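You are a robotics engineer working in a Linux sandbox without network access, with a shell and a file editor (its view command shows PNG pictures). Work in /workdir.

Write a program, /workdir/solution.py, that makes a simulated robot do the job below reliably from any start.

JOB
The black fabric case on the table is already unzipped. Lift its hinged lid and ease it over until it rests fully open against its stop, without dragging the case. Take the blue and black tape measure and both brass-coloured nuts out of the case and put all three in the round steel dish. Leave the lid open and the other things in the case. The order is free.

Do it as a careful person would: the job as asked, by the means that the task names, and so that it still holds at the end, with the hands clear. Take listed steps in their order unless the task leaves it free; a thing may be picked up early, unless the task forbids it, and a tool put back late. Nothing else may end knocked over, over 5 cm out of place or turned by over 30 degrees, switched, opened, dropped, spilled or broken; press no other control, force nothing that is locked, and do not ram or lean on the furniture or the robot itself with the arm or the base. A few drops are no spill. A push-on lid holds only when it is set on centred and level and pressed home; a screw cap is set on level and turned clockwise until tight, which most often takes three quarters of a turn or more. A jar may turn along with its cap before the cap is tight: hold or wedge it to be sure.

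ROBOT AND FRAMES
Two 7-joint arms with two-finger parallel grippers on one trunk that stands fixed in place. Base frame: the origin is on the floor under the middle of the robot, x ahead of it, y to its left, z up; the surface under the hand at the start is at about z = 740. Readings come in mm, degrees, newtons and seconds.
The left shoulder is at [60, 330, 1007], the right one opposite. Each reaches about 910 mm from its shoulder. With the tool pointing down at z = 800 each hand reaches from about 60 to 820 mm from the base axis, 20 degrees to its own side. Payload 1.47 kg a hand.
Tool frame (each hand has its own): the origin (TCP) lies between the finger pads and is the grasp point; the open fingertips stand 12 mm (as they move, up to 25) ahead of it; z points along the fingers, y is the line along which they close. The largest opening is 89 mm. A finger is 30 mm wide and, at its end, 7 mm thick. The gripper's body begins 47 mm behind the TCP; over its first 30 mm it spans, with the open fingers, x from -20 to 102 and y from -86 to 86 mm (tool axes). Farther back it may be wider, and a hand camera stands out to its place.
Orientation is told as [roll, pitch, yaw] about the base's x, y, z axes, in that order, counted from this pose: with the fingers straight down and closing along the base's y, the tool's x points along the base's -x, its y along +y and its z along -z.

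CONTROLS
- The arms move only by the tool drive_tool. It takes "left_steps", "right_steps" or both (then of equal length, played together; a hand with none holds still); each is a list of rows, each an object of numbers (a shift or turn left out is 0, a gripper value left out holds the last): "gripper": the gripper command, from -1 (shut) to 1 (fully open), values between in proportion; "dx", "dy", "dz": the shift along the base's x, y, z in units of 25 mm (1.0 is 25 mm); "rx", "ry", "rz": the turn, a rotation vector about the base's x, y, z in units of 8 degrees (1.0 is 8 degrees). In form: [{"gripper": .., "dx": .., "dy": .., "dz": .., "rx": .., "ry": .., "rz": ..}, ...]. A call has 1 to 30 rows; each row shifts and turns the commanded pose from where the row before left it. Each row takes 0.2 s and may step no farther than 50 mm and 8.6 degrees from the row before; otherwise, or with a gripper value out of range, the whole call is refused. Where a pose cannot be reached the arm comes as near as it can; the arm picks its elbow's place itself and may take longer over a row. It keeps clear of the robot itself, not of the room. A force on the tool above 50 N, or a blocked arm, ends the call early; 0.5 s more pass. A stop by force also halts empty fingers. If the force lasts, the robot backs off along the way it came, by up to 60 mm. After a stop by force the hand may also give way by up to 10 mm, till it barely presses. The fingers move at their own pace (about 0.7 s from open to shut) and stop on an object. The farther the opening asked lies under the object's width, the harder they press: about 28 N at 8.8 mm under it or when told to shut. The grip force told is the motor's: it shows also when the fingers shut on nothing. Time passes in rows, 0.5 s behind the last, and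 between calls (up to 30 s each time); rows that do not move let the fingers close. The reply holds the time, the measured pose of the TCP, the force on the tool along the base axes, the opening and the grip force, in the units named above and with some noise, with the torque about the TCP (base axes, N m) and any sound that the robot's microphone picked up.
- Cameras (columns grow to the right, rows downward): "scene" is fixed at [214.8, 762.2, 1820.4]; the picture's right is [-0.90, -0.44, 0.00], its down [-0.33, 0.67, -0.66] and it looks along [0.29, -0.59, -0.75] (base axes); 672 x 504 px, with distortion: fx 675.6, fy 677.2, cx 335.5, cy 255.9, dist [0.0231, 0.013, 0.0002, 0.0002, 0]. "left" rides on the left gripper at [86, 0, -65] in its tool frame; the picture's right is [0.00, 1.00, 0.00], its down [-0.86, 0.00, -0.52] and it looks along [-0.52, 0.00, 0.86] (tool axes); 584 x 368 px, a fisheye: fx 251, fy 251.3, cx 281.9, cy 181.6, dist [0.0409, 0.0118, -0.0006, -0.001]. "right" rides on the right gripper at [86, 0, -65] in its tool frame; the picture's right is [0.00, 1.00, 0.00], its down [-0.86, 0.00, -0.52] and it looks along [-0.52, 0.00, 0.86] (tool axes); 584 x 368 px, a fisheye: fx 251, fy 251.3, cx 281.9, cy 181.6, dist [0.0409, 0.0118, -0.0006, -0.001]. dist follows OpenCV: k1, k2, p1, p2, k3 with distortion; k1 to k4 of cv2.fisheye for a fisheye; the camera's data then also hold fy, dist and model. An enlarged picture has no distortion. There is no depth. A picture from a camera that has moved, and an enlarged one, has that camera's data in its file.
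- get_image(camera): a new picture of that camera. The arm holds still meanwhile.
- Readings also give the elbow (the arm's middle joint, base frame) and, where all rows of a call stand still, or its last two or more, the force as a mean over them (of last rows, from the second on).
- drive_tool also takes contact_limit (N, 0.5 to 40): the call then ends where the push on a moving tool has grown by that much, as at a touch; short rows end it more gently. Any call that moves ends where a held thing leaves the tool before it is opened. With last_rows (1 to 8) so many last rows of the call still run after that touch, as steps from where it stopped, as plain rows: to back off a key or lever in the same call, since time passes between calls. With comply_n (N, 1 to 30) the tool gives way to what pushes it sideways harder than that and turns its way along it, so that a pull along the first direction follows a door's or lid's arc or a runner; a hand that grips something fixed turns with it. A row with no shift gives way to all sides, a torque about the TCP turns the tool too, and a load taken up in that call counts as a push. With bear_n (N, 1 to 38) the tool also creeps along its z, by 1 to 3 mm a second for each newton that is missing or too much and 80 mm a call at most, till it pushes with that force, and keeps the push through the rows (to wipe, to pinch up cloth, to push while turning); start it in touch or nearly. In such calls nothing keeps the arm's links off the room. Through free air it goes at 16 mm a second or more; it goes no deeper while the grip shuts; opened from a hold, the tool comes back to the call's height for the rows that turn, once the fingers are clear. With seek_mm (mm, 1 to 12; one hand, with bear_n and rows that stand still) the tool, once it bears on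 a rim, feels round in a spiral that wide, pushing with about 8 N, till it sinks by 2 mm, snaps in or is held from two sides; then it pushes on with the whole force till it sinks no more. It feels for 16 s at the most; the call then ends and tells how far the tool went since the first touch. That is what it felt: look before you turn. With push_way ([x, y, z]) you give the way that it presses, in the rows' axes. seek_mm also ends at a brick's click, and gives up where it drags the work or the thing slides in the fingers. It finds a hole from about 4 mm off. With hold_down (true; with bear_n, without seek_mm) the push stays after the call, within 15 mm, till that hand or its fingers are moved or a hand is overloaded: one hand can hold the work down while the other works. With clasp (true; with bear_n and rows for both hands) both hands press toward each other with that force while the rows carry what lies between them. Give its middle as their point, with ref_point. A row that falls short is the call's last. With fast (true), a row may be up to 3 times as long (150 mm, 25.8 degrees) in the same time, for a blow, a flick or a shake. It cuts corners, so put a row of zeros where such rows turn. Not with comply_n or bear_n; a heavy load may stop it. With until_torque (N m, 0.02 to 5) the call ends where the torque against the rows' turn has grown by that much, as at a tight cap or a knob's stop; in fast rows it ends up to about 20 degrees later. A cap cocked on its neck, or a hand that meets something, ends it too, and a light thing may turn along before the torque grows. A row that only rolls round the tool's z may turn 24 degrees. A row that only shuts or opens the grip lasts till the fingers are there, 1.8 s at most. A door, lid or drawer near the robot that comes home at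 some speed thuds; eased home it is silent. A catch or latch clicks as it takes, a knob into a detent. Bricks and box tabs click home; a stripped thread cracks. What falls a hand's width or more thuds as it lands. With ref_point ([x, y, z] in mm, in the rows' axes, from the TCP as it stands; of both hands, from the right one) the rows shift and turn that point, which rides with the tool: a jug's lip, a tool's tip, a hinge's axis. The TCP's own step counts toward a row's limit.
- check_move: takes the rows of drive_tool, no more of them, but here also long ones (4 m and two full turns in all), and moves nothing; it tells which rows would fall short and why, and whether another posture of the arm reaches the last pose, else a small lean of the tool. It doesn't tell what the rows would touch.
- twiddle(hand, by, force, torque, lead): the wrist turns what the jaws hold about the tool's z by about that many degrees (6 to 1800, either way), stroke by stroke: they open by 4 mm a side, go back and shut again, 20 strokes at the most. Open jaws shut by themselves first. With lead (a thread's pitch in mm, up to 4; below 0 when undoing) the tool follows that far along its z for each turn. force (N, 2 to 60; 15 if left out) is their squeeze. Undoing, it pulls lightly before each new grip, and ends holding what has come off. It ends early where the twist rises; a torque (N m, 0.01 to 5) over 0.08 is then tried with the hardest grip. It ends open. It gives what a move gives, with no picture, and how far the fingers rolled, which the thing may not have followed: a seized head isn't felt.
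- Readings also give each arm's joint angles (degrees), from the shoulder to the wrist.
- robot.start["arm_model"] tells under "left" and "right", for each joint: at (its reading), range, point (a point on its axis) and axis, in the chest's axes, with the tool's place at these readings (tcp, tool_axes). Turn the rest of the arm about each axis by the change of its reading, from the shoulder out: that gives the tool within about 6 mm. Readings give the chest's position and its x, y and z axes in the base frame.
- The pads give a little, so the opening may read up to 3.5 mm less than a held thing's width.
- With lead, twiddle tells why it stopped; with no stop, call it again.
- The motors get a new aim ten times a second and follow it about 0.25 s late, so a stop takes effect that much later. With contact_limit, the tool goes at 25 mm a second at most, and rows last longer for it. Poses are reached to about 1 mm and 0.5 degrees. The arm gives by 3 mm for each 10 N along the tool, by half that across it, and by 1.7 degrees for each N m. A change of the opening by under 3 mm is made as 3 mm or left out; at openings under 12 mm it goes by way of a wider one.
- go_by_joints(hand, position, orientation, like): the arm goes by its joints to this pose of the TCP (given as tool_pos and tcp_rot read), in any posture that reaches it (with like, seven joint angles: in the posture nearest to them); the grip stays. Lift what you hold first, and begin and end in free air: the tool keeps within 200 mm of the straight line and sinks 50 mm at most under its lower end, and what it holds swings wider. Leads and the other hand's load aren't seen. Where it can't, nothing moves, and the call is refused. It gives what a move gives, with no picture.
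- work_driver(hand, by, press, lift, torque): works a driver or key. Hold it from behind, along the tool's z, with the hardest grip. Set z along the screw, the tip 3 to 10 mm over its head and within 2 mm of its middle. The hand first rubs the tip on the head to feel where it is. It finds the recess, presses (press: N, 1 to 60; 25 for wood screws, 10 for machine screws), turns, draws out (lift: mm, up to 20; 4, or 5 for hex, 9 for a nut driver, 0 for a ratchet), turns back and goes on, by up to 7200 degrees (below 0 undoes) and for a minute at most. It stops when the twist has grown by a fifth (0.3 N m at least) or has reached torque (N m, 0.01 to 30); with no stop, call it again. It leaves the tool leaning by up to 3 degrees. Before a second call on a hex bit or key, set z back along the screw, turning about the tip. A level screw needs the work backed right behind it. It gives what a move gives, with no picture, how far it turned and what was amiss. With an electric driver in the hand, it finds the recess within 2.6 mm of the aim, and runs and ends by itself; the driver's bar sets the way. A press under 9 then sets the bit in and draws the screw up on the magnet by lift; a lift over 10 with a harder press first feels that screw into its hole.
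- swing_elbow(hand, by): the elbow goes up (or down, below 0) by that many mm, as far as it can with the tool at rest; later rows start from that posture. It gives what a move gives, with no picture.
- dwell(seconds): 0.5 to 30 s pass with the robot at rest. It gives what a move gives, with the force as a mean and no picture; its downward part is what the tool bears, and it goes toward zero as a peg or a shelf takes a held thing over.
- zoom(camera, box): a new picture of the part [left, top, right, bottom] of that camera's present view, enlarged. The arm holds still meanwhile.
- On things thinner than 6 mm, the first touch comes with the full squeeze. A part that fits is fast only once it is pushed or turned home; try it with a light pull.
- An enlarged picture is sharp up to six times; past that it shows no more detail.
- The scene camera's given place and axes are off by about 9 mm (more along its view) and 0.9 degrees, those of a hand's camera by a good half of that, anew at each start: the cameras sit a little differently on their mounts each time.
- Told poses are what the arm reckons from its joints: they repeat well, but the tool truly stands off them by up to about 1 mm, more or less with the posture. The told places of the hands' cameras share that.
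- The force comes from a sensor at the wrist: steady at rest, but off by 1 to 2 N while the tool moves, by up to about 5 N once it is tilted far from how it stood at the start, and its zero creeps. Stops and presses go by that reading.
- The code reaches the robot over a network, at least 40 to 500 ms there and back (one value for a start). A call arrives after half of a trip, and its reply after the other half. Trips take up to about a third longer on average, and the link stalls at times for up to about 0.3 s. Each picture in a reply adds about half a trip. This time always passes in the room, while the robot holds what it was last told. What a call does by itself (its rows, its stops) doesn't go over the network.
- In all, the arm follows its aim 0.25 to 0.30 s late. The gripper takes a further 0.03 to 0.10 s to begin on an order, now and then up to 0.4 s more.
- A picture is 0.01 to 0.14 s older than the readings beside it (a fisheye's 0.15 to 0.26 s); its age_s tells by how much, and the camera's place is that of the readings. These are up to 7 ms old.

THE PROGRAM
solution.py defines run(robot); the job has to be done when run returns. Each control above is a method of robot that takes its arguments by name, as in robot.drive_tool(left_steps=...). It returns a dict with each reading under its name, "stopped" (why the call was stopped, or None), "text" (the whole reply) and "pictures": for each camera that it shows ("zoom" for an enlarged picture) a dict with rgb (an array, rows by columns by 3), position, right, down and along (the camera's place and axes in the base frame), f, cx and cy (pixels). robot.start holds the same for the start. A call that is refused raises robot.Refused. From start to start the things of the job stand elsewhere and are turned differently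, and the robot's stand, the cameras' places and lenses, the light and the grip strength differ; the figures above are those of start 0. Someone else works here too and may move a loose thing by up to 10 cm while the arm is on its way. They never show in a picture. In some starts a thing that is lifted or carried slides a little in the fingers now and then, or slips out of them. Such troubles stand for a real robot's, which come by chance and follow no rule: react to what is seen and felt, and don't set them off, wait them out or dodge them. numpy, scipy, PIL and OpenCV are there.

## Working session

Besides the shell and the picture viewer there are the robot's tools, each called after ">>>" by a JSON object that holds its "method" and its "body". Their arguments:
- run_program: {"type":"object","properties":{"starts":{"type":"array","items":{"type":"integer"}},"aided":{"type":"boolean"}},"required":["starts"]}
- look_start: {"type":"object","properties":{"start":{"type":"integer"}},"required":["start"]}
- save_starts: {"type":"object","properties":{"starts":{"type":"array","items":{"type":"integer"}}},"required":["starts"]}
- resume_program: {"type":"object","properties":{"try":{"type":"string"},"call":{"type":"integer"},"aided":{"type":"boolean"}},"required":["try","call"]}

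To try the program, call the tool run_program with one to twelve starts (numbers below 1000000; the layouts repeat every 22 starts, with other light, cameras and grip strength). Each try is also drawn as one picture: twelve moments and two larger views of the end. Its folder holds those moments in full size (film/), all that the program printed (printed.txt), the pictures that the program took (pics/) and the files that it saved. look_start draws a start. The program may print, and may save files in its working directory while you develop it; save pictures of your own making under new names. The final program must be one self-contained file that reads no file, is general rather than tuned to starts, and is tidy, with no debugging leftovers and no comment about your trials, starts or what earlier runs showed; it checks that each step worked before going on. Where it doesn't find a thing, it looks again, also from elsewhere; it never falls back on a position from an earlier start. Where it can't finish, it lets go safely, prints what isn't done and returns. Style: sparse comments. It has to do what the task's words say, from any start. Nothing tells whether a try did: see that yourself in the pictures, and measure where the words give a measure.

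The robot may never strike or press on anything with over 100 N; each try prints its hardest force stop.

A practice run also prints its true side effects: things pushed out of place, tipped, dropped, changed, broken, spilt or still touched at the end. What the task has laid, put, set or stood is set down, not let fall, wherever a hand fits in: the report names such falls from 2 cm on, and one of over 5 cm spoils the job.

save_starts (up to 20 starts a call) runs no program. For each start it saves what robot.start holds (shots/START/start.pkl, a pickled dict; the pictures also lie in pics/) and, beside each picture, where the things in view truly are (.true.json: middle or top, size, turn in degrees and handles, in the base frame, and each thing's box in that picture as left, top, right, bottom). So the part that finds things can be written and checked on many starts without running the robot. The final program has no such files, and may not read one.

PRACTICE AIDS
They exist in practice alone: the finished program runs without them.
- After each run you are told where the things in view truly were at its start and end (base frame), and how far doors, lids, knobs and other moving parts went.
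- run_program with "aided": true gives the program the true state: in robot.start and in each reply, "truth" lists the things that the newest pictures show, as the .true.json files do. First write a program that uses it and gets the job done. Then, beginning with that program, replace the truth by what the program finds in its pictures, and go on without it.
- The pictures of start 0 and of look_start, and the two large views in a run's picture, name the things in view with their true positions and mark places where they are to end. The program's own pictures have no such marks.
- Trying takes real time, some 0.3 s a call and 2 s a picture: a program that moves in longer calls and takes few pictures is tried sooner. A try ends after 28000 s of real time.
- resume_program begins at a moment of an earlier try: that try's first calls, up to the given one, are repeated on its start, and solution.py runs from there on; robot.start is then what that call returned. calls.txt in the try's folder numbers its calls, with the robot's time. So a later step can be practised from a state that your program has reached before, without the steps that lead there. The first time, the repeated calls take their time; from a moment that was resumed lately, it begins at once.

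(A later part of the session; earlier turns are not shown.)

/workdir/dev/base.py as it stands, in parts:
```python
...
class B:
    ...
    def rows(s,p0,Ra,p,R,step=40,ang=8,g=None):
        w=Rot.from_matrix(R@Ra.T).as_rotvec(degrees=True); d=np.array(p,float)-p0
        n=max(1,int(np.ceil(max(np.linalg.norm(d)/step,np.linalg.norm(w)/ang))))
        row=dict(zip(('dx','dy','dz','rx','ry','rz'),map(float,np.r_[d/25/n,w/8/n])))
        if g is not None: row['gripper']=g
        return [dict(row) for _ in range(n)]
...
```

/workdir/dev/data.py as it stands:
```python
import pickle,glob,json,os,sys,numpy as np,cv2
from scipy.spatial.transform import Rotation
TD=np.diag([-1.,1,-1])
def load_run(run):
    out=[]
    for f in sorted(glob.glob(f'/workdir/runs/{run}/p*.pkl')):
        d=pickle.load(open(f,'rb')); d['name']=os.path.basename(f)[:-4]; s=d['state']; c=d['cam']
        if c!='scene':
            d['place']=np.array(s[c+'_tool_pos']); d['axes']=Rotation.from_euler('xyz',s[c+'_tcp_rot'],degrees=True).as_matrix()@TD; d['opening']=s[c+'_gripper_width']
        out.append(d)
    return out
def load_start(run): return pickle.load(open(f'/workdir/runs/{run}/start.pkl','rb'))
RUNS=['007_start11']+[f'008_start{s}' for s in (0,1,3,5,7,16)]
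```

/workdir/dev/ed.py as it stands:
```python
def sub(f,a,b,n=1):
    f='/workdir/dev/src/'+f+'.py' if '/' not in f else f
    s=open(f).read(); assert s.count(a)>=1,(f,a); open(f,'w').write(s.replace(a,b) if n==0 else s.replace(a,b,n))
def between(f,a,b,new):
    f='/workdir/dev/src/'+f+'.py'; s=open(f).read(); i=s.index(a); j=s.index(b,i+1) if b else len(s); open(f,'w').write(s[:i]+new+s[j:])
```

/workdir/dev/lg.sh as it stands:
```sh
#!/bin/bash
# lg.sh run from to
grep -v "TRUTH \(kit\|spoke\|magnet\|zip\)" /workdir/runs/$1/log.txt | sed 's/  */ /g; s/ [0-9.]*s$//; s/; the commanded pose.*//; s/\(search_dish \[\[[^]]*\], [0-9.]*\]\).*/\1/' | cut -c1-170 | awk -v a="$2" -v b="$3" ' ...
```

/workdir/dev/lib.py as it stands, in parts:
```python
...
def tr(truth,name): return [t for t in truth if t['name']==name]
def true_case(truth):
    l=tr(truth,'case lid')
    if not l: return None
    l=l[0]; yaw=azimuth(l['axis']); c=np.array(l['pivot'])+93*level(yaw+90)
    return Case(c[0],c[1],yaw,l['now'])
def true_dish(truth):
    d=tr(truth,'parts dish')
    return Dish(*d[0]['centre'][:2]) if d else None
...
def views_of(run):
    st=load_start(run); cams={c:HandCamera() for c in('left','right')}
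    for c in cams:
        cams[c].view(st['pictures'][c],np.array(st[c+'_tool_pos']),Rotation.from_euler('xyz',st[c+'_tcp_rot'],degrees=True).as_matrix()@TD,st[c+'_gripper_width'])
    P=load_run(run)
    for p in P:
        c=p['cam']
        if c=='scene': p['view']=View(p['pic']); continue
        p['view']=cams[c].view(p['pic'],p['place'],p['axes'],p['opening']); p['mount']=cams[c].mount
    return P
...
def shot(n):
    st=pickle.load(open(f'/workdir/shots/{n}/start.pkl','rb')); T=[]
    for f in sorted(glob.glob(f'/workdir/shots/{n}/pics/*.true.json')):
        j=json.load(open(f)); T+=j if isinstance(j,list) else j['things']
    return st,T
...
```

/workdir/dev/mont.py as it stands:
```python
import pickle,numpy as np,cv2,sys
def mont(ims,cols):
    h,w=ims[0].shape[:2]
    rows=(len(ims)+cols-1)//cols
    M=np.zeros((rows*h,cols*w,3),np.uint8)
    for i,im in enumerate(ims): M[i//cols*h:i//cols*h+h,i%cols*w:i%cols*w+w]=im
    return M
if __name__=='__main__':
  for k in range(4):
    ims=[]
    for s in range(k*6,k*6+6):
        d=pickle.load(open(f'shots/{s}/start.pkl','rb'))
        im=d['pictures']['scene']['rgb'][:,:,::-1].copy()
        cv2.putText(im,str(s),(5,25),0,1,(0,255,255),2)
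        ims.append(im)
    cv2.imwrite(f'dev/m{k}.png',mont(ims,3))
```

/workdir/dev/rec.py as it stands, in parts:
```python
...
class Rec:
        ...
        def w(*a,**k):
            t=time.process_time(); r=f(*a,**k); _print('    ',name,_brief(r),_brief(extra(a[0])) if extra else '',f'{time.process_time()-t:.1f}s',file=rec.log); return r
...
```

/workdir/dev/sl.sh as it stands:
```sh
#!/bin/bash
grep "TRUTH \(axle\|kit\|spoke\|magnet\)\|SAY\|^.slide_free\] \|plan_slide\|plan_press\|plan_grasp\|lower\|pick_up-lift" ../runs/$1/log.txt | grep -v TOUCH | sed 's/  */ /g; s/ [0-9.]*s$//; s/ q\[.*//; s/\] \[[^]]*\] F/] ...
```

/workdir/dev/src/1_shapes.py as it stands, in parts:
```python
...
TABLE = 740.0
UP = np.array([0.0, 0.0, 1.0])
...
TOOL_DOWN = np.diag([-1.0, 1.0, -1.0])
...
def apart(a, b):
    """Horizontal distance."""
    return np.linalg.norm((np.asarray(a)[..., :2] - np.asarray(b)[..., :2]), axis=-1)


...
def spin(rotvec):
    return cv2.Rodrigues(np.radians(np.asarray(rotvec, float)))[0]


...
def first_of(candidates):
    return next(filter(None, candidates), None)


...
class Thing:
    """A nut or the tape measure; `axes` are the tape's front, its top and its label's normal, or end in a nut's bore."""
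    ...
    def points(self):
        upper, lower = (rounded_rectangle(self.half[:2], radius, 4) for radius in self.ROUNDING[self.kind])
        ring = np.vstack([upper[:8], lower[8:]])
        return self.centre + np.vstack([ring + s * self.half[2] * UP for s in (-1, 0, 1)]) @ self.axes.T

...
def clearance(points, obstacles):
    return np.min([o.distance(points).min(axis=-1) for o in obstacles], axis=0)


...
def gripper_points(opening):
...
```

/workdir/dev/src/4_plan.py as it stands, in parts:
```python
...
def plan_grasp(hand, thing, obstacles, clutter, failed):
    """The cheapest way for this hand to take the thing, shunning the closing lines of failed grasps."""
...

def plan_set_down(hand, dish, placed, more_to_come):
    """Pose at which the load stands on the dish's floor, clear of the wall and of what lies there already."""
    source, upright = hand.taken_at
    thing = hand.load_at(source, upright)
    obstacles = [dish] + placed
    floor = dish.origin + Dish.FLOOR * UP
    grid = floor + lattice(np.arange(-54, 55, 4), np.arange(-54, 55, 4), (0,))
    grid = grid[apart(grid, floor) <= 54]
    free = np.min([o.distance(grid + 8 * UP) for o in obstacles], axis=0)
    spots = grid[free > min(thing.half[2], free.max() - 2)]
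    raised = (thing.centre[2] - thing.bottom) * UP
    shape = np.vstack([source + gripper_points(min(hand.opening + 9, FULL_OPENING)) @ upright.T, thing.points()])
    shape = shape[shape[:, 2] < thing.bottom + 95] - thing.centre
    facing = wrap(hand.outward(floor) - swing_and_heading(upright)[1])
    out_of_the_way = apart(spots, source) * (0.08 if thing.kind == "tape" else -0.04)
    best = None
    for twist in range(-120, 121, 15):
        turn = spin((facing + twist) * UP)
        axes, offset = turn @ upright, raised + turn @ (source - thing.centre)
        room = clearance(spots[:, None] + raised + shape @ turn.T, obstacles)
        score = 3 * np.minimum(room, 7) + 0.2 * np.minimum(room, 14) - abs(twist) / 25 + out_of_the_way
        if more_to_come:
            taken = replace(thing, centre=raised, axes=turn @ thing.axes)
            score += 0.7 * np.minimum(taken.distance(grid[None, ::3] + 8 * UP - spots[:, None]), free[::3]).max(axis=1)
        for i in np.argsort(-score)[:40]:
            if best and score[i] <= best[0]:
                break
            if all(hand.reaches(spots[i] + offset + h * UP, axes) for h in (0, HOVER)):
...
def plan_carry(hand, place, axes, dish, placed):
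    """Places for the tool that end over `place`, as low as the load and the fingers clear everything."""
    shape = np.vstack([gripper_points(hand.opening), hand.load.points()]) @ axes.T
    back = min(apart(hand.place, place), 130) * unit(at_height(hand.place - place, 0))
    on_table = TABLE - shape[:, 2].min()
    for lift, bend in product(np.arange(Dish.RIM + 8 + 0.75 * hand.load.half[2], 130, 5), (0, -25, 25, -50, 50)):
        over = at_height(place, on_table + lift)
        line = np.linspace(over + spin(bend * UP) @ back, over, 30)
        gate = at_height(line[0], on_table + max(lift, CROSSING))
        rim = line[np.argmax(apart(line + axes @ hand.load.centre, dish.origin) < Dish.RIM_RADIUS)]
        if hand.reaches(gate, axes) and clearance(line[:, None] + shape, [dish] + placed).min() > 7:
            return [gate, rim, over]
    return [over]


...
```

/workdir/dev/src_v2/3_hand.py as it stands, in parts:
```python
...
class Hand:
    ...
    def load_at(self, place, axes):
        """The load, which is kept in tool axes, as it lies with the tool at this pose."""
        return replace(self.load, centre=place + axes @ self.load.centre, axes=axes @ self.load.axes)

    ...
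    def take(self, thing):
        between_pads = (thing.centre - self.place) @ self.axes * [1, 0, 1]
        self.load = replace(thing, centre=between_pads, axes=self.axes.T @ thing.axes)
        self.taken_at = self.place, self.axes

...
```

```bash
cd /workdir/dev; ./sl.sh 017_start18 | grep -v "kit\|spoke\|magnet"
```

```text
SAY FAULT hex3 [645. 141. 740.]
SAY the nut slipped out of the fingers
 TRUTH axle nut [642.0, 143.0, 748.0] -72.0 0 [743.0, 754.0]
 plan_grasp Grasp([705.6, 174.2, 768.5] swing[0.0, -0.0, 0.0] head-29 o44 c4.1 r0.0)
 lower -1.84
[pick_up-lift] t187.6 left [706.3, 175.2, 769.1] F[-0.2, -0.2, 0.4] w19.1
[pick_up-lift] t189.0 left [706.0, 175.0, 783.7] F[0.0, 0.1, -0.4] w19.1
SAY FAULT hex2 [607. 145. 740.]
SAY the nut slipped out of the fingers
 TRUTH axle nut [604.0, 148.0, 751.0] -84.0 15 [743.0, 760.0]
 plan_grasp Grasp([643.9, 142.0, 768.5] swing[0.0, -0.0, 0.0] head12 o44 c3.6 r0.0)
 lower -1.74
[pick_up-lift] t222.9 left [643.9, 143.1, 769.1] F[-0.1, 0.1, 0.5] w22.0
[pick_up-lift] t224.4 left [643.5, 143.3, 783.8] F[-0.4, -0.1, -0.2] w22.0
SAY FAULT key [767. 136. 740.]
SAY the nut slipped out of the fingers
 TRUTH axle nut [768.0, 135.0, 748.0] -68.0 0 [743.0, 754.0]
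 plan_grasp Grasp([768.7, 132.3, 771.4] swing[-10.0, -6.0, 0.0] head-60 o44 c21.3 r5.3)
 lower -2.05
[pick_up-lift] t260.9 left [769.1, 132.5, 776.2] F[-0.1, -0.9, 0.2] w19.1
[pick_up-lift] t262.3 left [768.7, 132.7, 791.3] F[-0.3, -0.9, -0.1] w19.1
SAY FAULT corner [590. 180. 740.]
SAY the nut slipped out of the fingers
 TRUTH axle nut [602.0, 144.0, 748.0] -75.0 0 [743.0, 754.0]
 TRUTH axle nut [605.0, 166.0, 748.0] 157.0 180 [743.0, 754.0]
 plan_grasp None
 plan_grasp None
 plan_slide [35.0, 0.0, 0.0]
 plan_press Grasp([604.5, 141.9, 779.4] swing[-1.0, -4.0, 0.0] head-19 o44.0 c1.0 r0.0)
[slide_free] t298.6 left [604.4, 140.8, 804.6] F[-0.1, -0.1, -0.1] w0.0
[slide_free] t300.7 left [603.9, 140.5, 781.7] F[-0.1, -0.2, 0.3] w0.0
 lower 0.08
[slide_free] t305.9 left [639.1, 140.3, 779.2] F[-1.1, -0.8, 2.4] w0.0
[slide_free] t307.6 left [638.5, 140.4, 818.1] F[0.0, -0.1, -0.1] w0.0
 TRUTH axle nut [623.0, 144.0, 748.0] -77.0 0 [743.0, 754.0]
 TRUTH axle nut [609.0, 166.0, 748.0] 156.0 180 [743.0, 754.0]
 plan_grasp Grasp([628.9, 137.9, 769.4] swing[0.0, -0.0, 0.0] head-48 o36 c19.0 r5.3)
 lower 2.94
[pick_up-lift] t329.8 left [629.0, 135.2, 774.5] F[-0.1, -0.1, 0.2] w22.0
[pick_up-lift] t331.3 left [629.1, 135.7, 789.5] F[-0.1, -0.3, -0.1] w22.0
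 TRUTH axle nut [292.0, -44.0, 799.0] -135.0 0 [793.0, 804.0]
 lower 0.40
 TRUTH axle nut [291.0, -44.0, 759.0] -135.0 0 [754.0, 765.0]
 plan_grasp Grasp([615.8, 160.8, 769.4] swing[0.0, -0.0, 0.0] head-2 o36 c20.5 r5.3)
 lower -1.86
[pick_up-lift] t381.4 left [615.1, 160.7, 774.4] F[0.0, 0.0, 0.2] w21.6
[pick_up-lift] t382.9 left [615.1, 160.8, 789.5] F[0.1, -0.3, -0.2] w21.6
SAY the nut slipped out of the fingers
 TRUTH axle nut [578.0, 88.0, 745.0] -169.0 0 [740.0, 751.0]
 plan_grasp Grasp([570.8, 80.8, 766.4] swing[0.0, -0.0, 0.0] head5 o36 c36.1 r5.3)
 lower -1.56
SAY the nut is not where it was
 plan_grasp Grasp([570.8, 80.7, 766.4] swing[0.0, -0.0, 0.0] head5 o36 c43.5 r5.3)
 lower -1.76
SAY the nut is not where it was
 plan_grasp Grasp([570.9, 80.9, 766.4] swing[0.0, -0.0, 0.0] head5 o36 c52.2 r5.3)
 lower -1.56
SAY the nut is not where it was
 plan_grasp Grasp([570.9, 80.6, 766.4] swing[0.0, -0.0, 0.0] head5 o36 c61.0 r5.3)
 plan_slide [-6.5, 24.1, 0.0]
 plan_press Grasp([575.3, 72.0, 777.3] swing[-7.0, 3.0, 0.0] head-115 o44.0 c5.0 r0.0)
[slide_free] t518.8 left [574.1, 71.1, 802.3] F[0.1, -0.8, 0.3] w0.0
[slide_free] t520.8 left [575.6, 72.7, 779.7] F[0.4, -0.8, 0.5] w0.0
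 lower -0.25
[slide_free] t525.4 left [568.1, 96.7, 776.1] F[0.4, -1.2, 1.1] w0.0
[slide_free] t527.0 left [568.8, 96.3, 816.5] F[0.2, -0.9, 0.5] w0.0
 TRUTH axle nut [573.0, 107.0, 745.0] -169.0 0 [740.0, 751.0]
 plan_grasp Grasp([566.1, 99.5, 766.4] swing[0.0, -0.0, 0.0] head6 o36 c64.3 r5.3)
 plan_slide [-6.5, 24.1, 0.0]
 plan_press Grasp([572.1, 94.4, 776.4] swing[-4.0, 2.0, 0.0] head-114 o44.0 c4.8 r0.0)
[slide_free] t555.5 left [571.4, 93.9, 801.4] F[0.2, -0.7, 0.4] w0.0
[slide_free] t557.5 left [570.6, 94.0, 778.5] F[0.2, -0.5, 0.7] w0.0
 lower -0.32
[slide_free] t562.3 left [564.3, 118.2, 776.2] F[0.9, -1.2, 2.7] w0.0
[slide_free] t564.1 left [564.5, 117.9, 815.2] F[-0.1, -1.0, 0.1] w0.0
 TRUTH axle nut [567.0, 129.0, 745.0] -169.0 0 [740.0, 751.0]
 plan_grasp Grasp([559.0, 131.9, 766.4] swing[0.0, -0.0, 0.0] head8 o36 c24.8 r5.3)
 lower -1.76
[pick_up-lift] t595.0 left [549.9, 132.2, 772.2] F[0.2, -0.6, 0.4] w19.1
[pick_up-lift] t596.6 left [550.2, 132.3, 787.1] F[0.3, -0.4, 0.1] w19.1
SAY the nut slipped out of the fingers
 TRUTH axle nut [572.0, 100.0, 745.0] 24.0 180 [740.0, 751.0]
 plan_grasp Grasp([566.1, 93.2, 766.4] swing[0.0, -0.0, 0.0] head6 o36 c69.4 r5.3)
 plan_slide [-6.5, 24.1, 0.0]
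 plan_press Grasp([572.1, 88.1, 776.4] swing[-4.0, 2.0, 0.0] head-114 o44.0 c4.0 r0.0)
[slide_free] t630.0 left [571.8, 89.0, 801.3] F[0.2, -0.8, 0.5] w0.0
[slide_free] t632.0 left [573.1, 88.6, 779.9] F[0.0, -1.1, 0.5] w0.0
 lower -0.22
[slide_free] t637.1 left [566.8, 113.5, 776.2] F[0.8, -1.7, 2.4] w0.0
[slide_free] t638.7 left [566.3, 113.3, 815.0] F[0.4, -1.2, 0.3] w0.0
 TRUTH axle nut [566.0, 125.0, 745.0] 24.0 180 [740.0, 751.0]
 plan_grasp Grasp([557.9, 127.3, 766.4] swing[0.0, -0.0, 0.0] head8 o36 c37.0 r5.3)
 lower -1.56
[pick_up-lift] t671.2 left [551.3, 126.8, 771.5] F[0.2, -1.0, 0.2] w19.1
[pick_up-lift] t672.6 left [550.8, 126.4, 786.8] F[0.2, -0.6, -0.2] w19.1
SAY the nut slipped out of the fingers
 TRUTH axle nut [350.0, -169.0, 750.0] 139.0 90 [740.0, 759.0]
 plan_grasp Grasp([349.7, -170.3, 765.5] swing[0.0, -0.0, 0.0] head29 o44 c2.3 r0.0)
 lower -1.84
[pick_up-lift] t735.3 right [346.2, -172.4, 766.2] F[0.4, 0.8, 0.5] w24.1
[pick_up-lift] t737.0 right [346.2, -172.4, 766.2] F[0.4, 0.7, 0.1] w43.6
SAY the fingers did not close on the nut alone
 plan_grasp Grasp([350.0, -170.9, 765.5] swing[0.0, -0.0, 0.0] head59 o44 c3.0 r0.0)
 lower -1.84
[pick_up-lift] t774.8 right [347.8, -174.4, 765.7] F[0.7, 0.7, 0.3] w22.0
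[pick_up-lift] t776.2 right [347.8, -174.3, 781.2] F[0.4, 0.9, 0.0] w22.0
SAY the nut slipped out of the fingers
 TRUTH axle nut [289.0, -122.0, 764.0] -123.0 90 [754.0, 773.0]
SAY Done: the lid is open and all three things are in the dish.
```

```bash
cd /workdir/dev; for n in 19 20 11; do echo == $n; ./sl.sh 017_start$n | grep -v "kit\|spoke\|magnet\|^.slide\|plan_slide\|plan_press"; done
```

```text
== 19
SAY FAULT hex3 [702. 138. 740.]
SAY the nut slipped out of the fingers
 TRUTH axle nut [700.0, 138.0, 753.0] -87.0 31 [742.0, 765.0]
 plan_grasp Grasp([729.7, 148.7, 770.4] swing[1.0, -4.0, 0.0] head14 o36 c12.2 r0.0)
 lower -1.32
[pick_up-lift] t181.9 left [732.0, 149.8, 771.5] F[0.3, 0.1, 0.7] w21.6
[pick_up-lift] t183.1 left [732.4, 149.9, 786.4] F[0.2, 0.1, 0.4] w21.1
[pick_up-lift] t183.6 left [732.4, 150.0, 786.3] F[-0.1, 0.0, -0.1] w0.0
SAY the nut slipped out of the fingers
 TRUTH axle nut [700.0, 140.0, 748.0] -88.0 0 [743.0, 754.0]
 TRUTH axle nut [721.0, 147.0, 748.0] -67.0 0 [743.0, 754.0]
 plan_grasp Grasp([729.3, 152.7, 772.2] swing[8.0, -9.0, 0.0] head44 o36 c16.5 r0.0)
 lower -1.95
[pick_up-lift] t212.3 left [730.1, 155.4, 772.8] F[0.0, -0.3, -0.2] w19.7
[pick_up-lift] t213.5 left [729.9, 155.5, 788.2] F[0.0, -0.1, -0.2] w19.7
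SAY FAULT wall [709. 56. 740.]
SAY the nut slipped out of the fingers
 TRUTH axle nut [713.0, 56.0, 748.0] -82.0 0 [743.0, 754.0]
 plan_grasp None
 plan_grasp None
 lower -0.05
 TRUTH axle nut [734.0, 76.0, 748.0] -83.0 0 [743.0, 754.0]
 plan_grasp Grasp([733.6, 87.0, 772.6] swing[-47.0, -8.0, 0.0] head-81 o44 c21.1 r0.0)
 lower -1.64
[pick_up-lift] t276.4 left [733.6, 87.6, 772.8] F[-0.6, 0.7, -0.1] w19.2
[pick_up-lift] t277.7 left [733.4, 87.4, 788.3] F[-0.7, 0.4, -0.5] w19.2
SAY FAULT hex [675. 109. 740.]
SAY the nut slipped out of the fingers
 TRUTH axle nut [674.0, 108.0, 751.0] -81.0 18 [743.0, 760.0]
 plan_grasp Grasp([673.9, 106.3, 768.5] swing[0.0, -0.0, 0.0] head10 o44 c14.8 r5.3)
 lower 3.36
[pick_up-lift] t311.3 left [673.5, 107.5, 774.2] F[-0.1, 0.1, 0.0] w22.1
[pick_up-lift] t312.5 left [673.4, 107.1, 790.0] F[-0.2, 0.1, -0.2] w22.1
SAY FAULT corner [670. 52. 740.]
SAY the nut slipped out of the fingers
 TRUTH axle nut [674.0, 51.0, 748.0] -80.0 0 [743.0, 754.0]
 plan_grasp None
 plan_grasp None
 lower 0.05
 TRUTH axle nut [702.0, 142.0, 748.0] -88.0 0 [743.0, 754.0]
 TRUTH axle nut [679.0, 69.0, 748.0] -81.0 0 [743.0, 754.0]
 plan_grasp Grasp([680.9, 68.6, 769.8] swing[0.0, -0.0, 0.0] head52 o30 c21.6 r0.0)
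 lower -1.37
[pick_up-lift] t384.1 left [679.2, 71.2, 770.6] F[0.0, -0.1, 0.0] w19.2
[pick_up-lift] t385.3 left [679.1, 71.0, 785.7] F[0.0, -0.1, -0.4] w19.2
 TRUTH axle nut [360.0, 53.0, 795.0] 133.0 1 [789.0, 800.0]
 lower 4.90
 TRUTH axle nut [359.0, 52.0, 759.0] 134.0 0 [754.0, 765.0]
 plan_grasp Grasp([703.8, 141.0, 768.5] swing[0.0, -0.0, 0.0] head-16 o44 c3.5 r0.0)
 lower -1.14
[pick_up-lift] t427.2 left [705.0, 141.1, 769.3] F[0.1, 0.0, 0.0] w19.2
[pick_up-lift] t428.4 left [704.5, 141.4, 785.2] F[0.1, 0.1, -0.3] w19.2
 TRUTH axle nut [385.0, 17.0, 799.0] -61.0 1 [794.0, 805.0]
 lower -0.30
 TRUTH axle nut [386.0, 17.0, 759.0] -62.0 0 [754.0, 765.0]
SAY Done: the lid is open and all three things are in the dish.
== 20
SAY FAULT key [770. 39. 740.]
SAY the nut slipped out of the fingers
 TRUTH axle nut [768.0, 34.0, 752.0] -79.0 29 [741.0, 764.0]
 plan_grasp None
 plan_grasp None
 TRUTH axle nut [690.0, 75.0, 748.0] -80.0 0 [743.0, 754.0]
SAY the nut is not where it was
 plan_grasp Grasp([689.8, 76.9, 768.5] swing[0.0, -0.0, 0.0] head23 o44 c1.6 r0.0)
 lower -3.14
[pick_up-lift] t195.1 left [691.5, 77.9, 768.2] F[-0.1, -0.1, -0.3] w21.2
[pick_up-lift] t196.3 left [691.3, 77.8, 783.2] F[0.0, 0.0, -0.5] w21.2
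SAY FAULT hex2 [606. 94. 740.]
SAY the nut slipped out of the fingers
 TRUTH axle nut [603.0, 92.0, 748.0] -106.0 0 [743.0, 754.0]
 plan_grasp Grasp([705.1, 124.4, 768.5] swing[0.0, -0.0, 0.0] head-18 o44 c1.9 r0.0)
 lower -3.24
[pick_up-lift] t225.6 left [707.5, 124.4, 768.7] F[0.0, -0.2, -0.1] w19.1
[pick_up-lift] t226.9 left [707.4, 124.5, 783.1] F[-0.2, -0.1, -0.3] w19.1
SAY FAULT wall [657. 147. 740.]
SAY the nut slipped out of the fingers
 TRUTH axle nut [655.0, 147.0, 748.0] -66.0 0 [743.0, 754.0]
 plan_grasp Grasp([652.9, 138.4, 771.3] swing[-8.0, -2.0, 0.0] head-77 o36 c21.3 r0.0)
 lower -3.45
[pick_up-lift] t260.7 left [652.9, 136.3, 771.0] F[0.1, -0.4, 0.2] w19.1
[pick_up-lift] t261.9 left [652.7, 136.3, 786.6] F[-0.2, -0.4, -0.1] w19.1
SAY FAULT hex3 [643. 102. 740.]
SAY the nut slipped out of the fingers
 TRUTH axle nut [643.0, 103.0, 748.0] -81.0 0 [743.0, 754.0]
 plan_grasp Grasp([643.3, 103.7, 768.5] swing[0.0, -0.0, 0.0] head24 o44 c3.7 r0.0)
 lower -3.04
[pick_up-lift] t292.2 left [643.6, 104.6, 768.6] F[-0.2, 0.0, 0.1] w19.1
[pick_up-lift] t293.4 left [643.4, 104.6, 783.4] F[-0.2, -0.3, -0.2] w19.1
SAY the nut slipped out of the fingers
 TRUTH axle nut [639.0, 93.0, 748.0] -101.0 0 [743.0, 754.0]
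 plan_grasp Grasp([648.7, 96.4, 769.4] swing[0.0, -0.0, 0.0] head-22 o36 c9.2 r0.0)
 lower -3.06
[pick_up-lift] t318.9 left [651.0, 95.0, 770.0] F[-0.1, -0.1, 0.7] w19.1
[pick_up-lift] t320.2 left [650.8, 95.3, 784.8] F[-0.1, -0.2, -0.1] w19.1
 TRUTH axle nut [299.0, 116.0, 798.0] -167.0 1 [793.0, 804.0]
 lower 1.13
 TRUTH axle nut [298.0, 115.0, 759.0] -167.0 0 [754.0, 765.0]
 plan_grasp Grasp([603.0, 93.2, 768.5] swing[0.0, -0.0, 0.0] head6 o44 c18.7 r5.3)
 lower -2.94
[pick_up-lift] t366.5 left [604.2, 94.0, 773.2] F[-0.2, 0.0, 0.0] w19.1
[pick_up-lift] t367.8 left [604.2, 94.6, 788.5] F[-0.2, -0.2, -0.3] w19.1
SAY the nut slipped out of the fingers
 TRUTH axle nut [446.0, 61.0, 745.0] 8.0 180 [740.0, 751.0]
 plan_grasp Grasp([445.4, 62.1, 765.5] swing[0.0, -0.0, 0.0] head-35 o44 c2.1 r0.0)
 lower -2.54
[pick_up-lift] t398.0 left [446.2, 61.8, 765.6] F[-0.7, 0.0, -0.3] w21.2
[pick_up-lift] t399.2 left [446.1, 61.6, 780.3] F[-0.3, -0.1, -0.3] w21.2
 TRUTH axle nut [305.0, 71.0, 828.0] 100.0 180 [822.0, 834.0]
 lower 1.40
 TRUTH axle nut [304.0, 71.0, 759.0] 100.0 180 [754.0, 765.0]
SAY Done: the lid is open and all three things are in the dish.
== 11
SAY FAULT hex3 [645. 133. 740.]
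SAY the nut slipped out of the fingers
 TRUTH axle nut [671.0, 115.0, 748.0] -77.0 0 [743.0, 754.0]
 plan_grasp Grasp([704.9, 174.9, 768.5] swing[0.0, -0.0, 0.0] head-29 o44 c1.9 r0.0)
 lower -2.34
[pick_up-lift] t201.8 left [706.3, 174.0, 768.4] F[0.3, -0.4, 0.1] w19.1
[pick_up-lift] t203.3 left [705.6, 174.3, 783.6] F[0.4, -0.5, -0.5] w19.1
SAY FAULT disc [766. 156. 740.]
SAY the nut slipped out of the fingers
 TRUTH axle nut [765.0, 156.0, 751.0] -86.0 17 [742.0, 760.0]
 plan_grasp Grasp([767.0, 155.4, 770.5] swing[-6.0, -6.0, 0.0] head-44 o44 c16.4 r5.3)
 lower 2.36
[pick_up-lift] t242.1 left [766.5, 154.5, 776.7] F[0.1, -0.9, 2.2] w20.0
[pick_up-lift] t243.9 left [766.6, 155.0, 790.8] F[0.2, -0.9, -0.1] w0.0
SAY the nut slipped out of the fingers
 plan_grasp Grasp([767.4, 155.2, 770.5] swing[-2.0, -8.0, 0.0] head-14 o44 c17.3 r5.3)
 lower 3.06
[pick_up-lift] t274.7 left [767.5, 155.5, 775.7] F[0.4, -0.7, 0.4] w22.8
[pick_up-lift] t276.2 left [768.5, 154.8, 790.7] F[0.4, -0.9, -0.4] w22.8
SAY FAULT hex2 [618. 113. 740.]
SAY the nut slipped out of the fingers
 TRUTH axle nut [616.0, 105.0, 748.0] -111.0 0 [743.0, 754.0]
 plan_grasp Grasp([671.6, 115.0, 768.5] swing[0.0, -0.0, 0.0] head-94 o44 c3.0 r0.0)
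 lower -2.34
[pick_up-lift] t314.5 left [670.4, 112.6, 768.4] F[0.7, -0.4, 0.1] w21.2
[pick_up-lift] t316.1 left [670.5, 112.7, 783.6] F[0.1, -0.5, -0.7] w21.2
SAY FAULT key [755. 116. 740.]
SAY the nut slipped out of the fingers
 TRUTH axle nut [756.0, 118.0, 748.0] -87.0 0 [743.0, 754.0]
 plan_grasp Grasp([756.9, 117.1, 770.5] swing[-2.0, -8.0, 0.0] head-17 o44 c16.6 r5.3)
 lower -2.54
[pick_up-lift] t356.6 left [758.4, 116.7, 775.5] F[1.0, -0.7, 0.3] w19.1
[pick_up-lift] t358.2 left [758.3, 116.8, 790.7] F[0.5, -0.3, -0.2] w19.1
 TRUTH axle nut [380.0, 236.0, 799.0] -169.0 1 [793.0, 805.0]
 lower 0.70
 TRUTH axle nut [379.0, 237.0, 759.0] -170.0 0 [754.0, 765.0]
 plan_grasp Grasp([616.6, 105.5, 768.5] swing[0.0, -0.0, 0.0] head8 o44 c13.7 r5.3)
 lower 2.26
[pick_up-lift] t412.3 left [617.0, 105.1, 773.9] F[0.5, -1.1, -0.4] w19.1
[pick_up-lift] t413.9 left [616.7, 105.4, 788.6] F[1.1, -0.2, -0.4] w19.1
 TRUTH axle nut [340.0, 258.0, 800.0] 160.0 1 [794.0, 805.0]
 lower 0.10
 TRUTH axle nut [337.0, 258.0, 759.0] 160.0 0 [754.0, 765.0]
SAY Done: the lid is open and all three things are in the dish.
```

```bash
cd /workdir/dev; grep -h "plan_carry" ../runs/016_start*/log.txt | sed 's/.*, \([0-9.]*\)\]\].*/\1/' | tr '\n' ' '; echo; ./lg.sh 017_start18 0 300 | tail -32 | head -16
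cat > t_carry.py <<'P'
from lib import *
import sys,os
for f in ('3_hand','4_plan'): exec(open(f'src/{f}.py').read())
for run in sorted(glob.glob('/workdir/runs/016*')):
    run=os.path.basename(run); st=load_start(run)
    class R: start=st
    P=load_run(run); sd=[p for p in P if p['tag']=='set_down'][-1]; stock=[p for p in P if p['tag']=='take_stock']
    T=stock[-1]['truth']; dish=true_dish(T); t=tr(T,'tape measure')[0]
    tape=Thing('tape',np.array(t['centre']),spin(t['yaw']*UP)@spin([90,0,0]))
    pts=sd['place']+gripper_points(sd['opening'])@sd['axes'].T
    low=pts[:,2].min()-TABLE
    print(run,sd['cam'],'low',round(low),[round(float(clearance(pts+(h-low)*UP,[tape])),1) for h in (14,54,60,70,80)],[round(float(clearance(pts+(h-low)*UP,[dish])),1) for h in (14,54)])
P
python3 t_carry.py
```

```text
847.4 819.0 844.4 847.2 822.1 850.4 848.5 820.2 819.4 819.4 819.4 819.4 819.4 819.3 819.3 839.3 846.3 821.5 822.2 846.4 821.5 819.8 819.9 848.3 822.3 847.3 845.8 822.1 855.3 846.0 821.7 820.6 847.4 818.9 818.8 847.8 818.9 854.6 846.5 819.4 854.3 847.9 821.5 819.9 
 plan_carry [[347.8, -174.4, 849.3], [316.2, -130.4, 849.3], [290.6, -94.7, 849.3]]
[set_down-carry] t779.2 right [347.9, -174.5, 849.7] [-0.1, -0.1, -121.4] F[0.6, 0.7, -0.4] w22.0 q[154.5, 43.7, -15.4]
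[set_down-carry] t781.3 right [347.9, -174.2, 848.8] [0.1, -0.2, -159.5] F[0.7, 0.6, -0.2] w22.0 q[154.6, 42.8, 19.8]
[set_down-carry] t782.6 right [315.7, -130.3, 849.6] [-0.1, -0.2, -159.5] F[0.7, 0.6, 0.1] w22.0 q[155.4, 42.4, 27.1]
[set_down-carry] t784.3 right [291.0, -94.5, 849.2] [-0.2, -0.2, -159.5] F[0.5, 0.7, 0.0] w0.0 q[154.6, 41.7, 32.3] stopped in row 3 (right hand): the held thing left the
SAY the nut slipped out of the fingers
[take_stock] t789.1 right [291.0, -95.1, 879.3] [-0.3, -0.1, -159.5] F[0.5, 0.5, 0.0] w0.0 q[152.5, 48.2, 32.9]
[take_stock] t790.9 right [221.6, -133.1, 931.5] [0.4, 10.0, -129.3] F[0.6, 1.2, 0.3] w88.9 q[166.4, 60.4, 15.3]
 PIC 104 right take_stock
 TRUTH axle nut [289.0, -122.0, 764.0] -123.0 90 [754.0, 773.0]
 search_dish [[[266.8, -76.6], 0.84]
 fit_dish Fit([268.6, -76.0] s0.83)
 tape [tape[245.8, -86.0, 787.0] n-153 z[0.0, 1.0, 0.0], 0.95]
 nuts_in [[nut[290.5, -45.1, 759.0], True], [nut[288.9, -124.7, 759.0], True]]
 stock None [tape[245.8, -86.0, 787.0] n-153 z[0.0, 1.0, 0.0], nut[290.5, -45.1, 759.0], nut[288.9, -124.7, 759.0]]
[find_in_case-look_at] t795.9 right [329.2, -470.5, 1060.8] [-0.3, -0.1, 152.6] F[0.7, 0.6, 0.0] w88.9 q[130.3, 91.9, 31.3]
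016_start40 left low 79 [3.3, 3.3, 3.5, 5.2, 9.5] [8.8, 22.0]
016_start41 left low 84 [-0.4, 0.5, 2.0, 4.4, 5.1] [8.6, 22.3]
016_start42 left low 74 [4.6, 4.7, 4.7, 5.4, 10.8] [6.1, 19.7]
016_start43 left low 53 [8.3, 12.8, 12.8, 13.6, 16.1] [9.4, 22.4]
016_start44 left low 55 [9.6, 10.7, 10.8, 10.8, 12.9] [8.6, 21.7]
016_start45 left low 78 [4.6, 4.6, 4.6, 4.6, 8.7] [7.9, 21.2]
016_start46 left low 89 [2.3, 3.0, 4.8, 5.6, 7.3] [5.7, 19.3]
016_start47 left low 55 [7.9, 7.9, 8.0, 8.2, 8.5] [9.4, 22.4]
016_start48 left low 54 [10.4, 10.6, 10.7, 10.7, 12.2] [5.7, 19.4]
016_start49 left low 89 [4.8, 4.8, 4.8, 4.8, 4.8] [7.7, 21.1]
016_start50 left low 89 [4.1, 4.3, 4.3, 4.4, 4.6] [5.9, 19.5]
016_start51 left low 53 [8.3, 10.5, 10.5, 11.3, 12.4] [7.9, 21.9]
```

```bash
cd /workdir/dev; cat > t_place.py <<'P'
from lib import *
import sys,os,time
for f in ('3_hand','4_plan'): exec(open(f'src/{f}.py').read())
def setpose(h,place,axes,opening):
    h.reply={**h.reply,h.side+'_tool_pos':place,h.side+'_tcp_rot':Rotation.from_matrix(axes@TOOL_DOWN.T).as_euler('xyz',degrees=True),h.side+'_gripper_width':opening}
rng=np.random.default_rng(1); rows=[]
for n in range(22):
    st,T=shot(n)
    class R: start=st
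    case=replace(true_case(T),angle=170); dish=true_dish(T)
    H=sorted([Hand(R,s) for s in('left','right')],key=lambda h:apart([case.origin,dish.origin],h.shoulder).max())
    o=case.origin-[768,138,0]
    things=[Thing('tape',o+[785,139,36.5],spin(10*UP)@spin([90,0,0]))]+[Thing('nut',o+p,np.eye(3)) for p in rng.permutation([[761,100,8.5],[755,176,8.5]])]
    placed=[]; out=[]
    for i,t in enumerate(things):
        g=first_of(plan_grasp(h,t,[case,dish]+things[i+1:],lambda s:0.,[]) for h in H); h=g.hand
        setpose(h,g.place,g.axes,32. if i==0 else 21.); h.take(t)
        place,axes=plan_set_down(h,dish,placed,i<2); stops=plan_carry(h,place,axes,dish,placed)
        L=h.load_at(place,axes); pts=np.vstack([place+gripper_points(h.opening+9)@axes.T,L.points()])
        out.append([stops[-1][2]-place[2]]+[float(clearance(pts,[x])) for x in [dish]+placed]); placed.append(L)
    print(n,*[np.round(x).astype(int).tolist() for x in out]); rows.append(sum(out,[]))
print(np.min(rows,0).round(1),np.mean(rows,0).round(1),np.max(rows,0).round(1),sep='\n')
P
python3 t_place.py | tail -25
```

```text
0 [48, 9] [40, 8, 10] [40, 4, 5, 6]
1 [48, 7] [40, 8, 9] [40, 5, 6, 6]
2 [48, 8] [40, 10, 9] [40, 3, 3, 3]
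3 [48, 8] [40, 9, 10] [70, 5, 5, 8]
4 [48, 9] [40, 8, 8] [65, 6, 3, 5]
5 [48, 8] [40, 7, 10] [75, 5, 5, 5]
6 [48, 9] [40, 8, 8] [65, 5, 3, 5]
7 [48, 8] [40, 8, 9] [40, 6, 7, 8]
8 [48, 8] [40, 9, 11] [60, 6, 5, 6]
9 [48, 7] [40, 8, 9] [40, 5, 6, 5]
10 [48, 9] [40, 8, 9] [65, 5, 2, 5]
11 [48, 7] [40, 8, 9] [40, 7, 5, 3]
12 [48, 7] [40, 8, 9] [40, 5, 6, 5]
13 [48, 7] [40, 8, 9] [40, 4, 4, 6]
14 [48, 9] [40, 9, 9] [40, 5, 5, 7]
15 [48, 7] [40, 8, 8] [40, 6, 9, 6]
16 [48, 8] [40, 7, 9] [45, 5, 6, 7]
17 [48, 9] [40, 7, 8] [60, 4, 4, 8]
18 [48, 8] [40, 10, 9] [60, 4, 4, 4]
19 [48, 8] [40, 7, 10] [55, 6, 4, 5]
20 [48, 9] [40, 7, 8] [40, 6, 4, 5]
21 [48, 8] [40, 8, 9] [40, 6, 7, 8]
[48.   6.9 40.1  7.1  7.5 40.1  2.9  2.5  2.6]
[48.   8.  40.1  8.1  9.  50.1  5.2  5.   5.6]
[48.   9.4 40.1 10.  10.8 75.1  7.4  8.7  8.3]
```

```bash
cd /workdir/dev; python3 - <<'P'
from ed import *
sub('4_plan','def plan_set_down(','''def leeway(points, dish, placed):
    """Clearance in the dish, counted most strictly towards the tape measure, which could be tipped over."""
    others = [clearance(points, [thing]) + 4 * (thing.kind == "nut") for thing in placed]
    return np.min([clearance(points, [dish]) + 2, *others], axis=0)


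def plan_set_down(''')
sub('4_plan','room = clearance(spots[:, None] + raised + shape @ turn.T, obstacles)','room = leeway(spots[:, None] + raised + shape @ turn.T, dish, placed)')
sub('4_plan','''    obstacles = [dish] + placed
    floor = dish''','''    floor = dish''')
sub('4_plan','for o in obstacles], axis=0)\n    spots','for o in [dish] + placed], axis=0)\n    spots')
sub('4_plan','clearance(line[:, None] + shape, [dish] + placed).min() > 7:','leeway(line[:, None] + shape, dish, placed).min() > needed:')
sub('4_plan','''    on_table = TABLE - shape''','''    needed = np.clip(leeway(place + shape, dish, placed) - 1, 3, 7)
    on_table = TABLE - shape''')
P
python3 t_place.py | tail -25
```

```text
0 [48, 5] [40, 7, 8] [40, 7, 8, 13]
1 [48, 7] [40, 6, 8] [40, 6, 7, 8]
2 [48, 7] [40, 5, 8] [40, 5, 9, 4]
3 [48, 5] [40, 7, 11] [40, 5, 12, 6]
4 [48, 5] [40, 8, 9] [40, 7, 9, 5]
5 [48, 7] [40, 6, 8] [40, 7, 8, 5]
6 [48, 5] [40, 8, 9] [40, 7, 10, 5]
7 [48, 5] [40, 7, 11] [40, 6, 7, 3]
8 [48, 6] [40, 6, 7] [40, 7, 7, 3]
9 [48, 5] [40, 5, 9] [40, 5, 16, 4]
10 [48, 5] [40, 6, 11] [40, 9, 9, 4]
11 [48, 7] [40, 4, 7] [40, 7, 8, 5]
12 [48, 6] [40, 5, 8] [40, 5, 9, 3]
13 [48, 7] [40, 5, 7] [40, 7, 11, 8]
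14 [48, 6] [40, 6, 10] [40, 6, 7, 3]
15 [48, 7] [40, 8, 8] [40, 6, 9, 6]
16 [48, 7] [40, 6, 9] [40, 6, 13, 5]
17 [48, 6] [40, 5, 8] [40, 5, 9, 4]
18 [48, 6] [40, 5, 8] [40, 6, 9, 5]
19 [48, 6] [40, 7, 11] [40, 6, 9, 3]
20 [48, 6] [40, 7, 11] [40, 5, 7, 3]
21 [48, 6] [40, 8, 11] [40, 6, 10, 5]
[48.   4.9 40.1  4.4  6.6 40.1  4.9  6.9  2.9]
[48.   6.  40.1  6.2  9.  40.1  6.1  9.2  5.1]
[48.   7.2 40.1  8.  11.3 40.1  8.5 16.2 13.4]
```

```bash
cd /workdir/dev; cat > t_slips.py <<'P'
import glob,re
for f in sorted(glob.glob('/workdir/runs/0*/log.txt')):
    L=open(f).read().split('\n'); t0=None; fault=False; w=None; z0=None; n=0; ev=[]
    for i,l in enumerate(L):
        m=re.match(r'\[(\S+)\] t([\d.]+) \w+ \[([^\]]*)\].* w([\d.]+)',l)
        if 'FAULT' in l: t0=None
        if m:
            t=float(m[2]); p=[float(x) for x in m[3].split(',')]; op=float(m[4])
            if m[1].endswith(('lift','pick_up')) and t0 is None and 8<op<33 and 'pick_up' in m[1]: t0=t;w=op;z0=p;n+=1
            elif t0 is not None and op<3: ev.append(f"slip w{w} +{t-t0:.1f}s dz{p[2]-z0[2]:.0f} d{((p[0]-z0[0])**2+(p[1]-z0[1])**2)**.5:.0f} {m[1]}"); t0=None
            elif t0 is not None and op>w+4: t0=None
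        m=re.match(r'\s+lower ([-\d.]+)',l)
        if m and t0 is not None and float(m[1])>2: ev.append(f'slid w{w} {m[1]}')
    if ev: print(f.split('/')[3],n,ev)
P
python3 t_slips.py
```

```text
009_start7 4 ['slip w15.2 +0.9s dz3 d0 set_down']
010_start4 4 ['slid w32.0 5.89', 'slip w19.1 +3.4s dz74 d71 set_down']
011_start19 2 ['slid w31.9 15.80']
011_start20 7 ['slip w31.9 +4.6s dz52 d248 set_down-carry', 'slid w19.1 9.00']
013_start19 6 ['slid w31.9 4.30']
014_start20 8 ['slip w19.1 +1.5s dz15 d0 pick_up-lift']
015_start18 13 ['slip w21.2 +1.5s dz16 d1 pick_up-lift', 'slip w21.2 +8.2s dz68 d290 set_down-carry', 'slip w22.0 +4.4s dz70 d1 set_down-carry', 'slip w11.2 +10.8s dz54 d229 set_down-carry']
015_start19 8 ['slip w11.3 +5.6s dz67 d109 set_down-carry']
015_start5 8 ['slid w32.1 6.60']
016_start44 4 ['slip w19.2 +6.2s dz67 d175 set_down-carry']
016_start48 3 ['slid w31.8 3.80']
017_start11 8 ['slid w32.0 4.90', 'slip w20.0 +1.8s dz14 d1 pick_up-lift']
017_start18 11 ['slid w32.0 6.19', 'slip w21.6 +9.2s dz76 d228 set_down-carry', 'slip w19.1 +4.6s dz70 d1 set_down-carry', 'slip w19.1 +7.2s dz79 d186 set_down-carry', 'slip w22.0 +9.5s dz84 d98 set_down-carry']
017_start19 8 ['slip w21.6 +1.7s dz15 d0 pick_up-lift', 'slid w19.2 4.90']
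017_start20 9 ['slip w19.1 +4.0s dz66 d0 set_down-carry', 'slip w19.1 +6.2s dz67 d158 set_down-carry']
```

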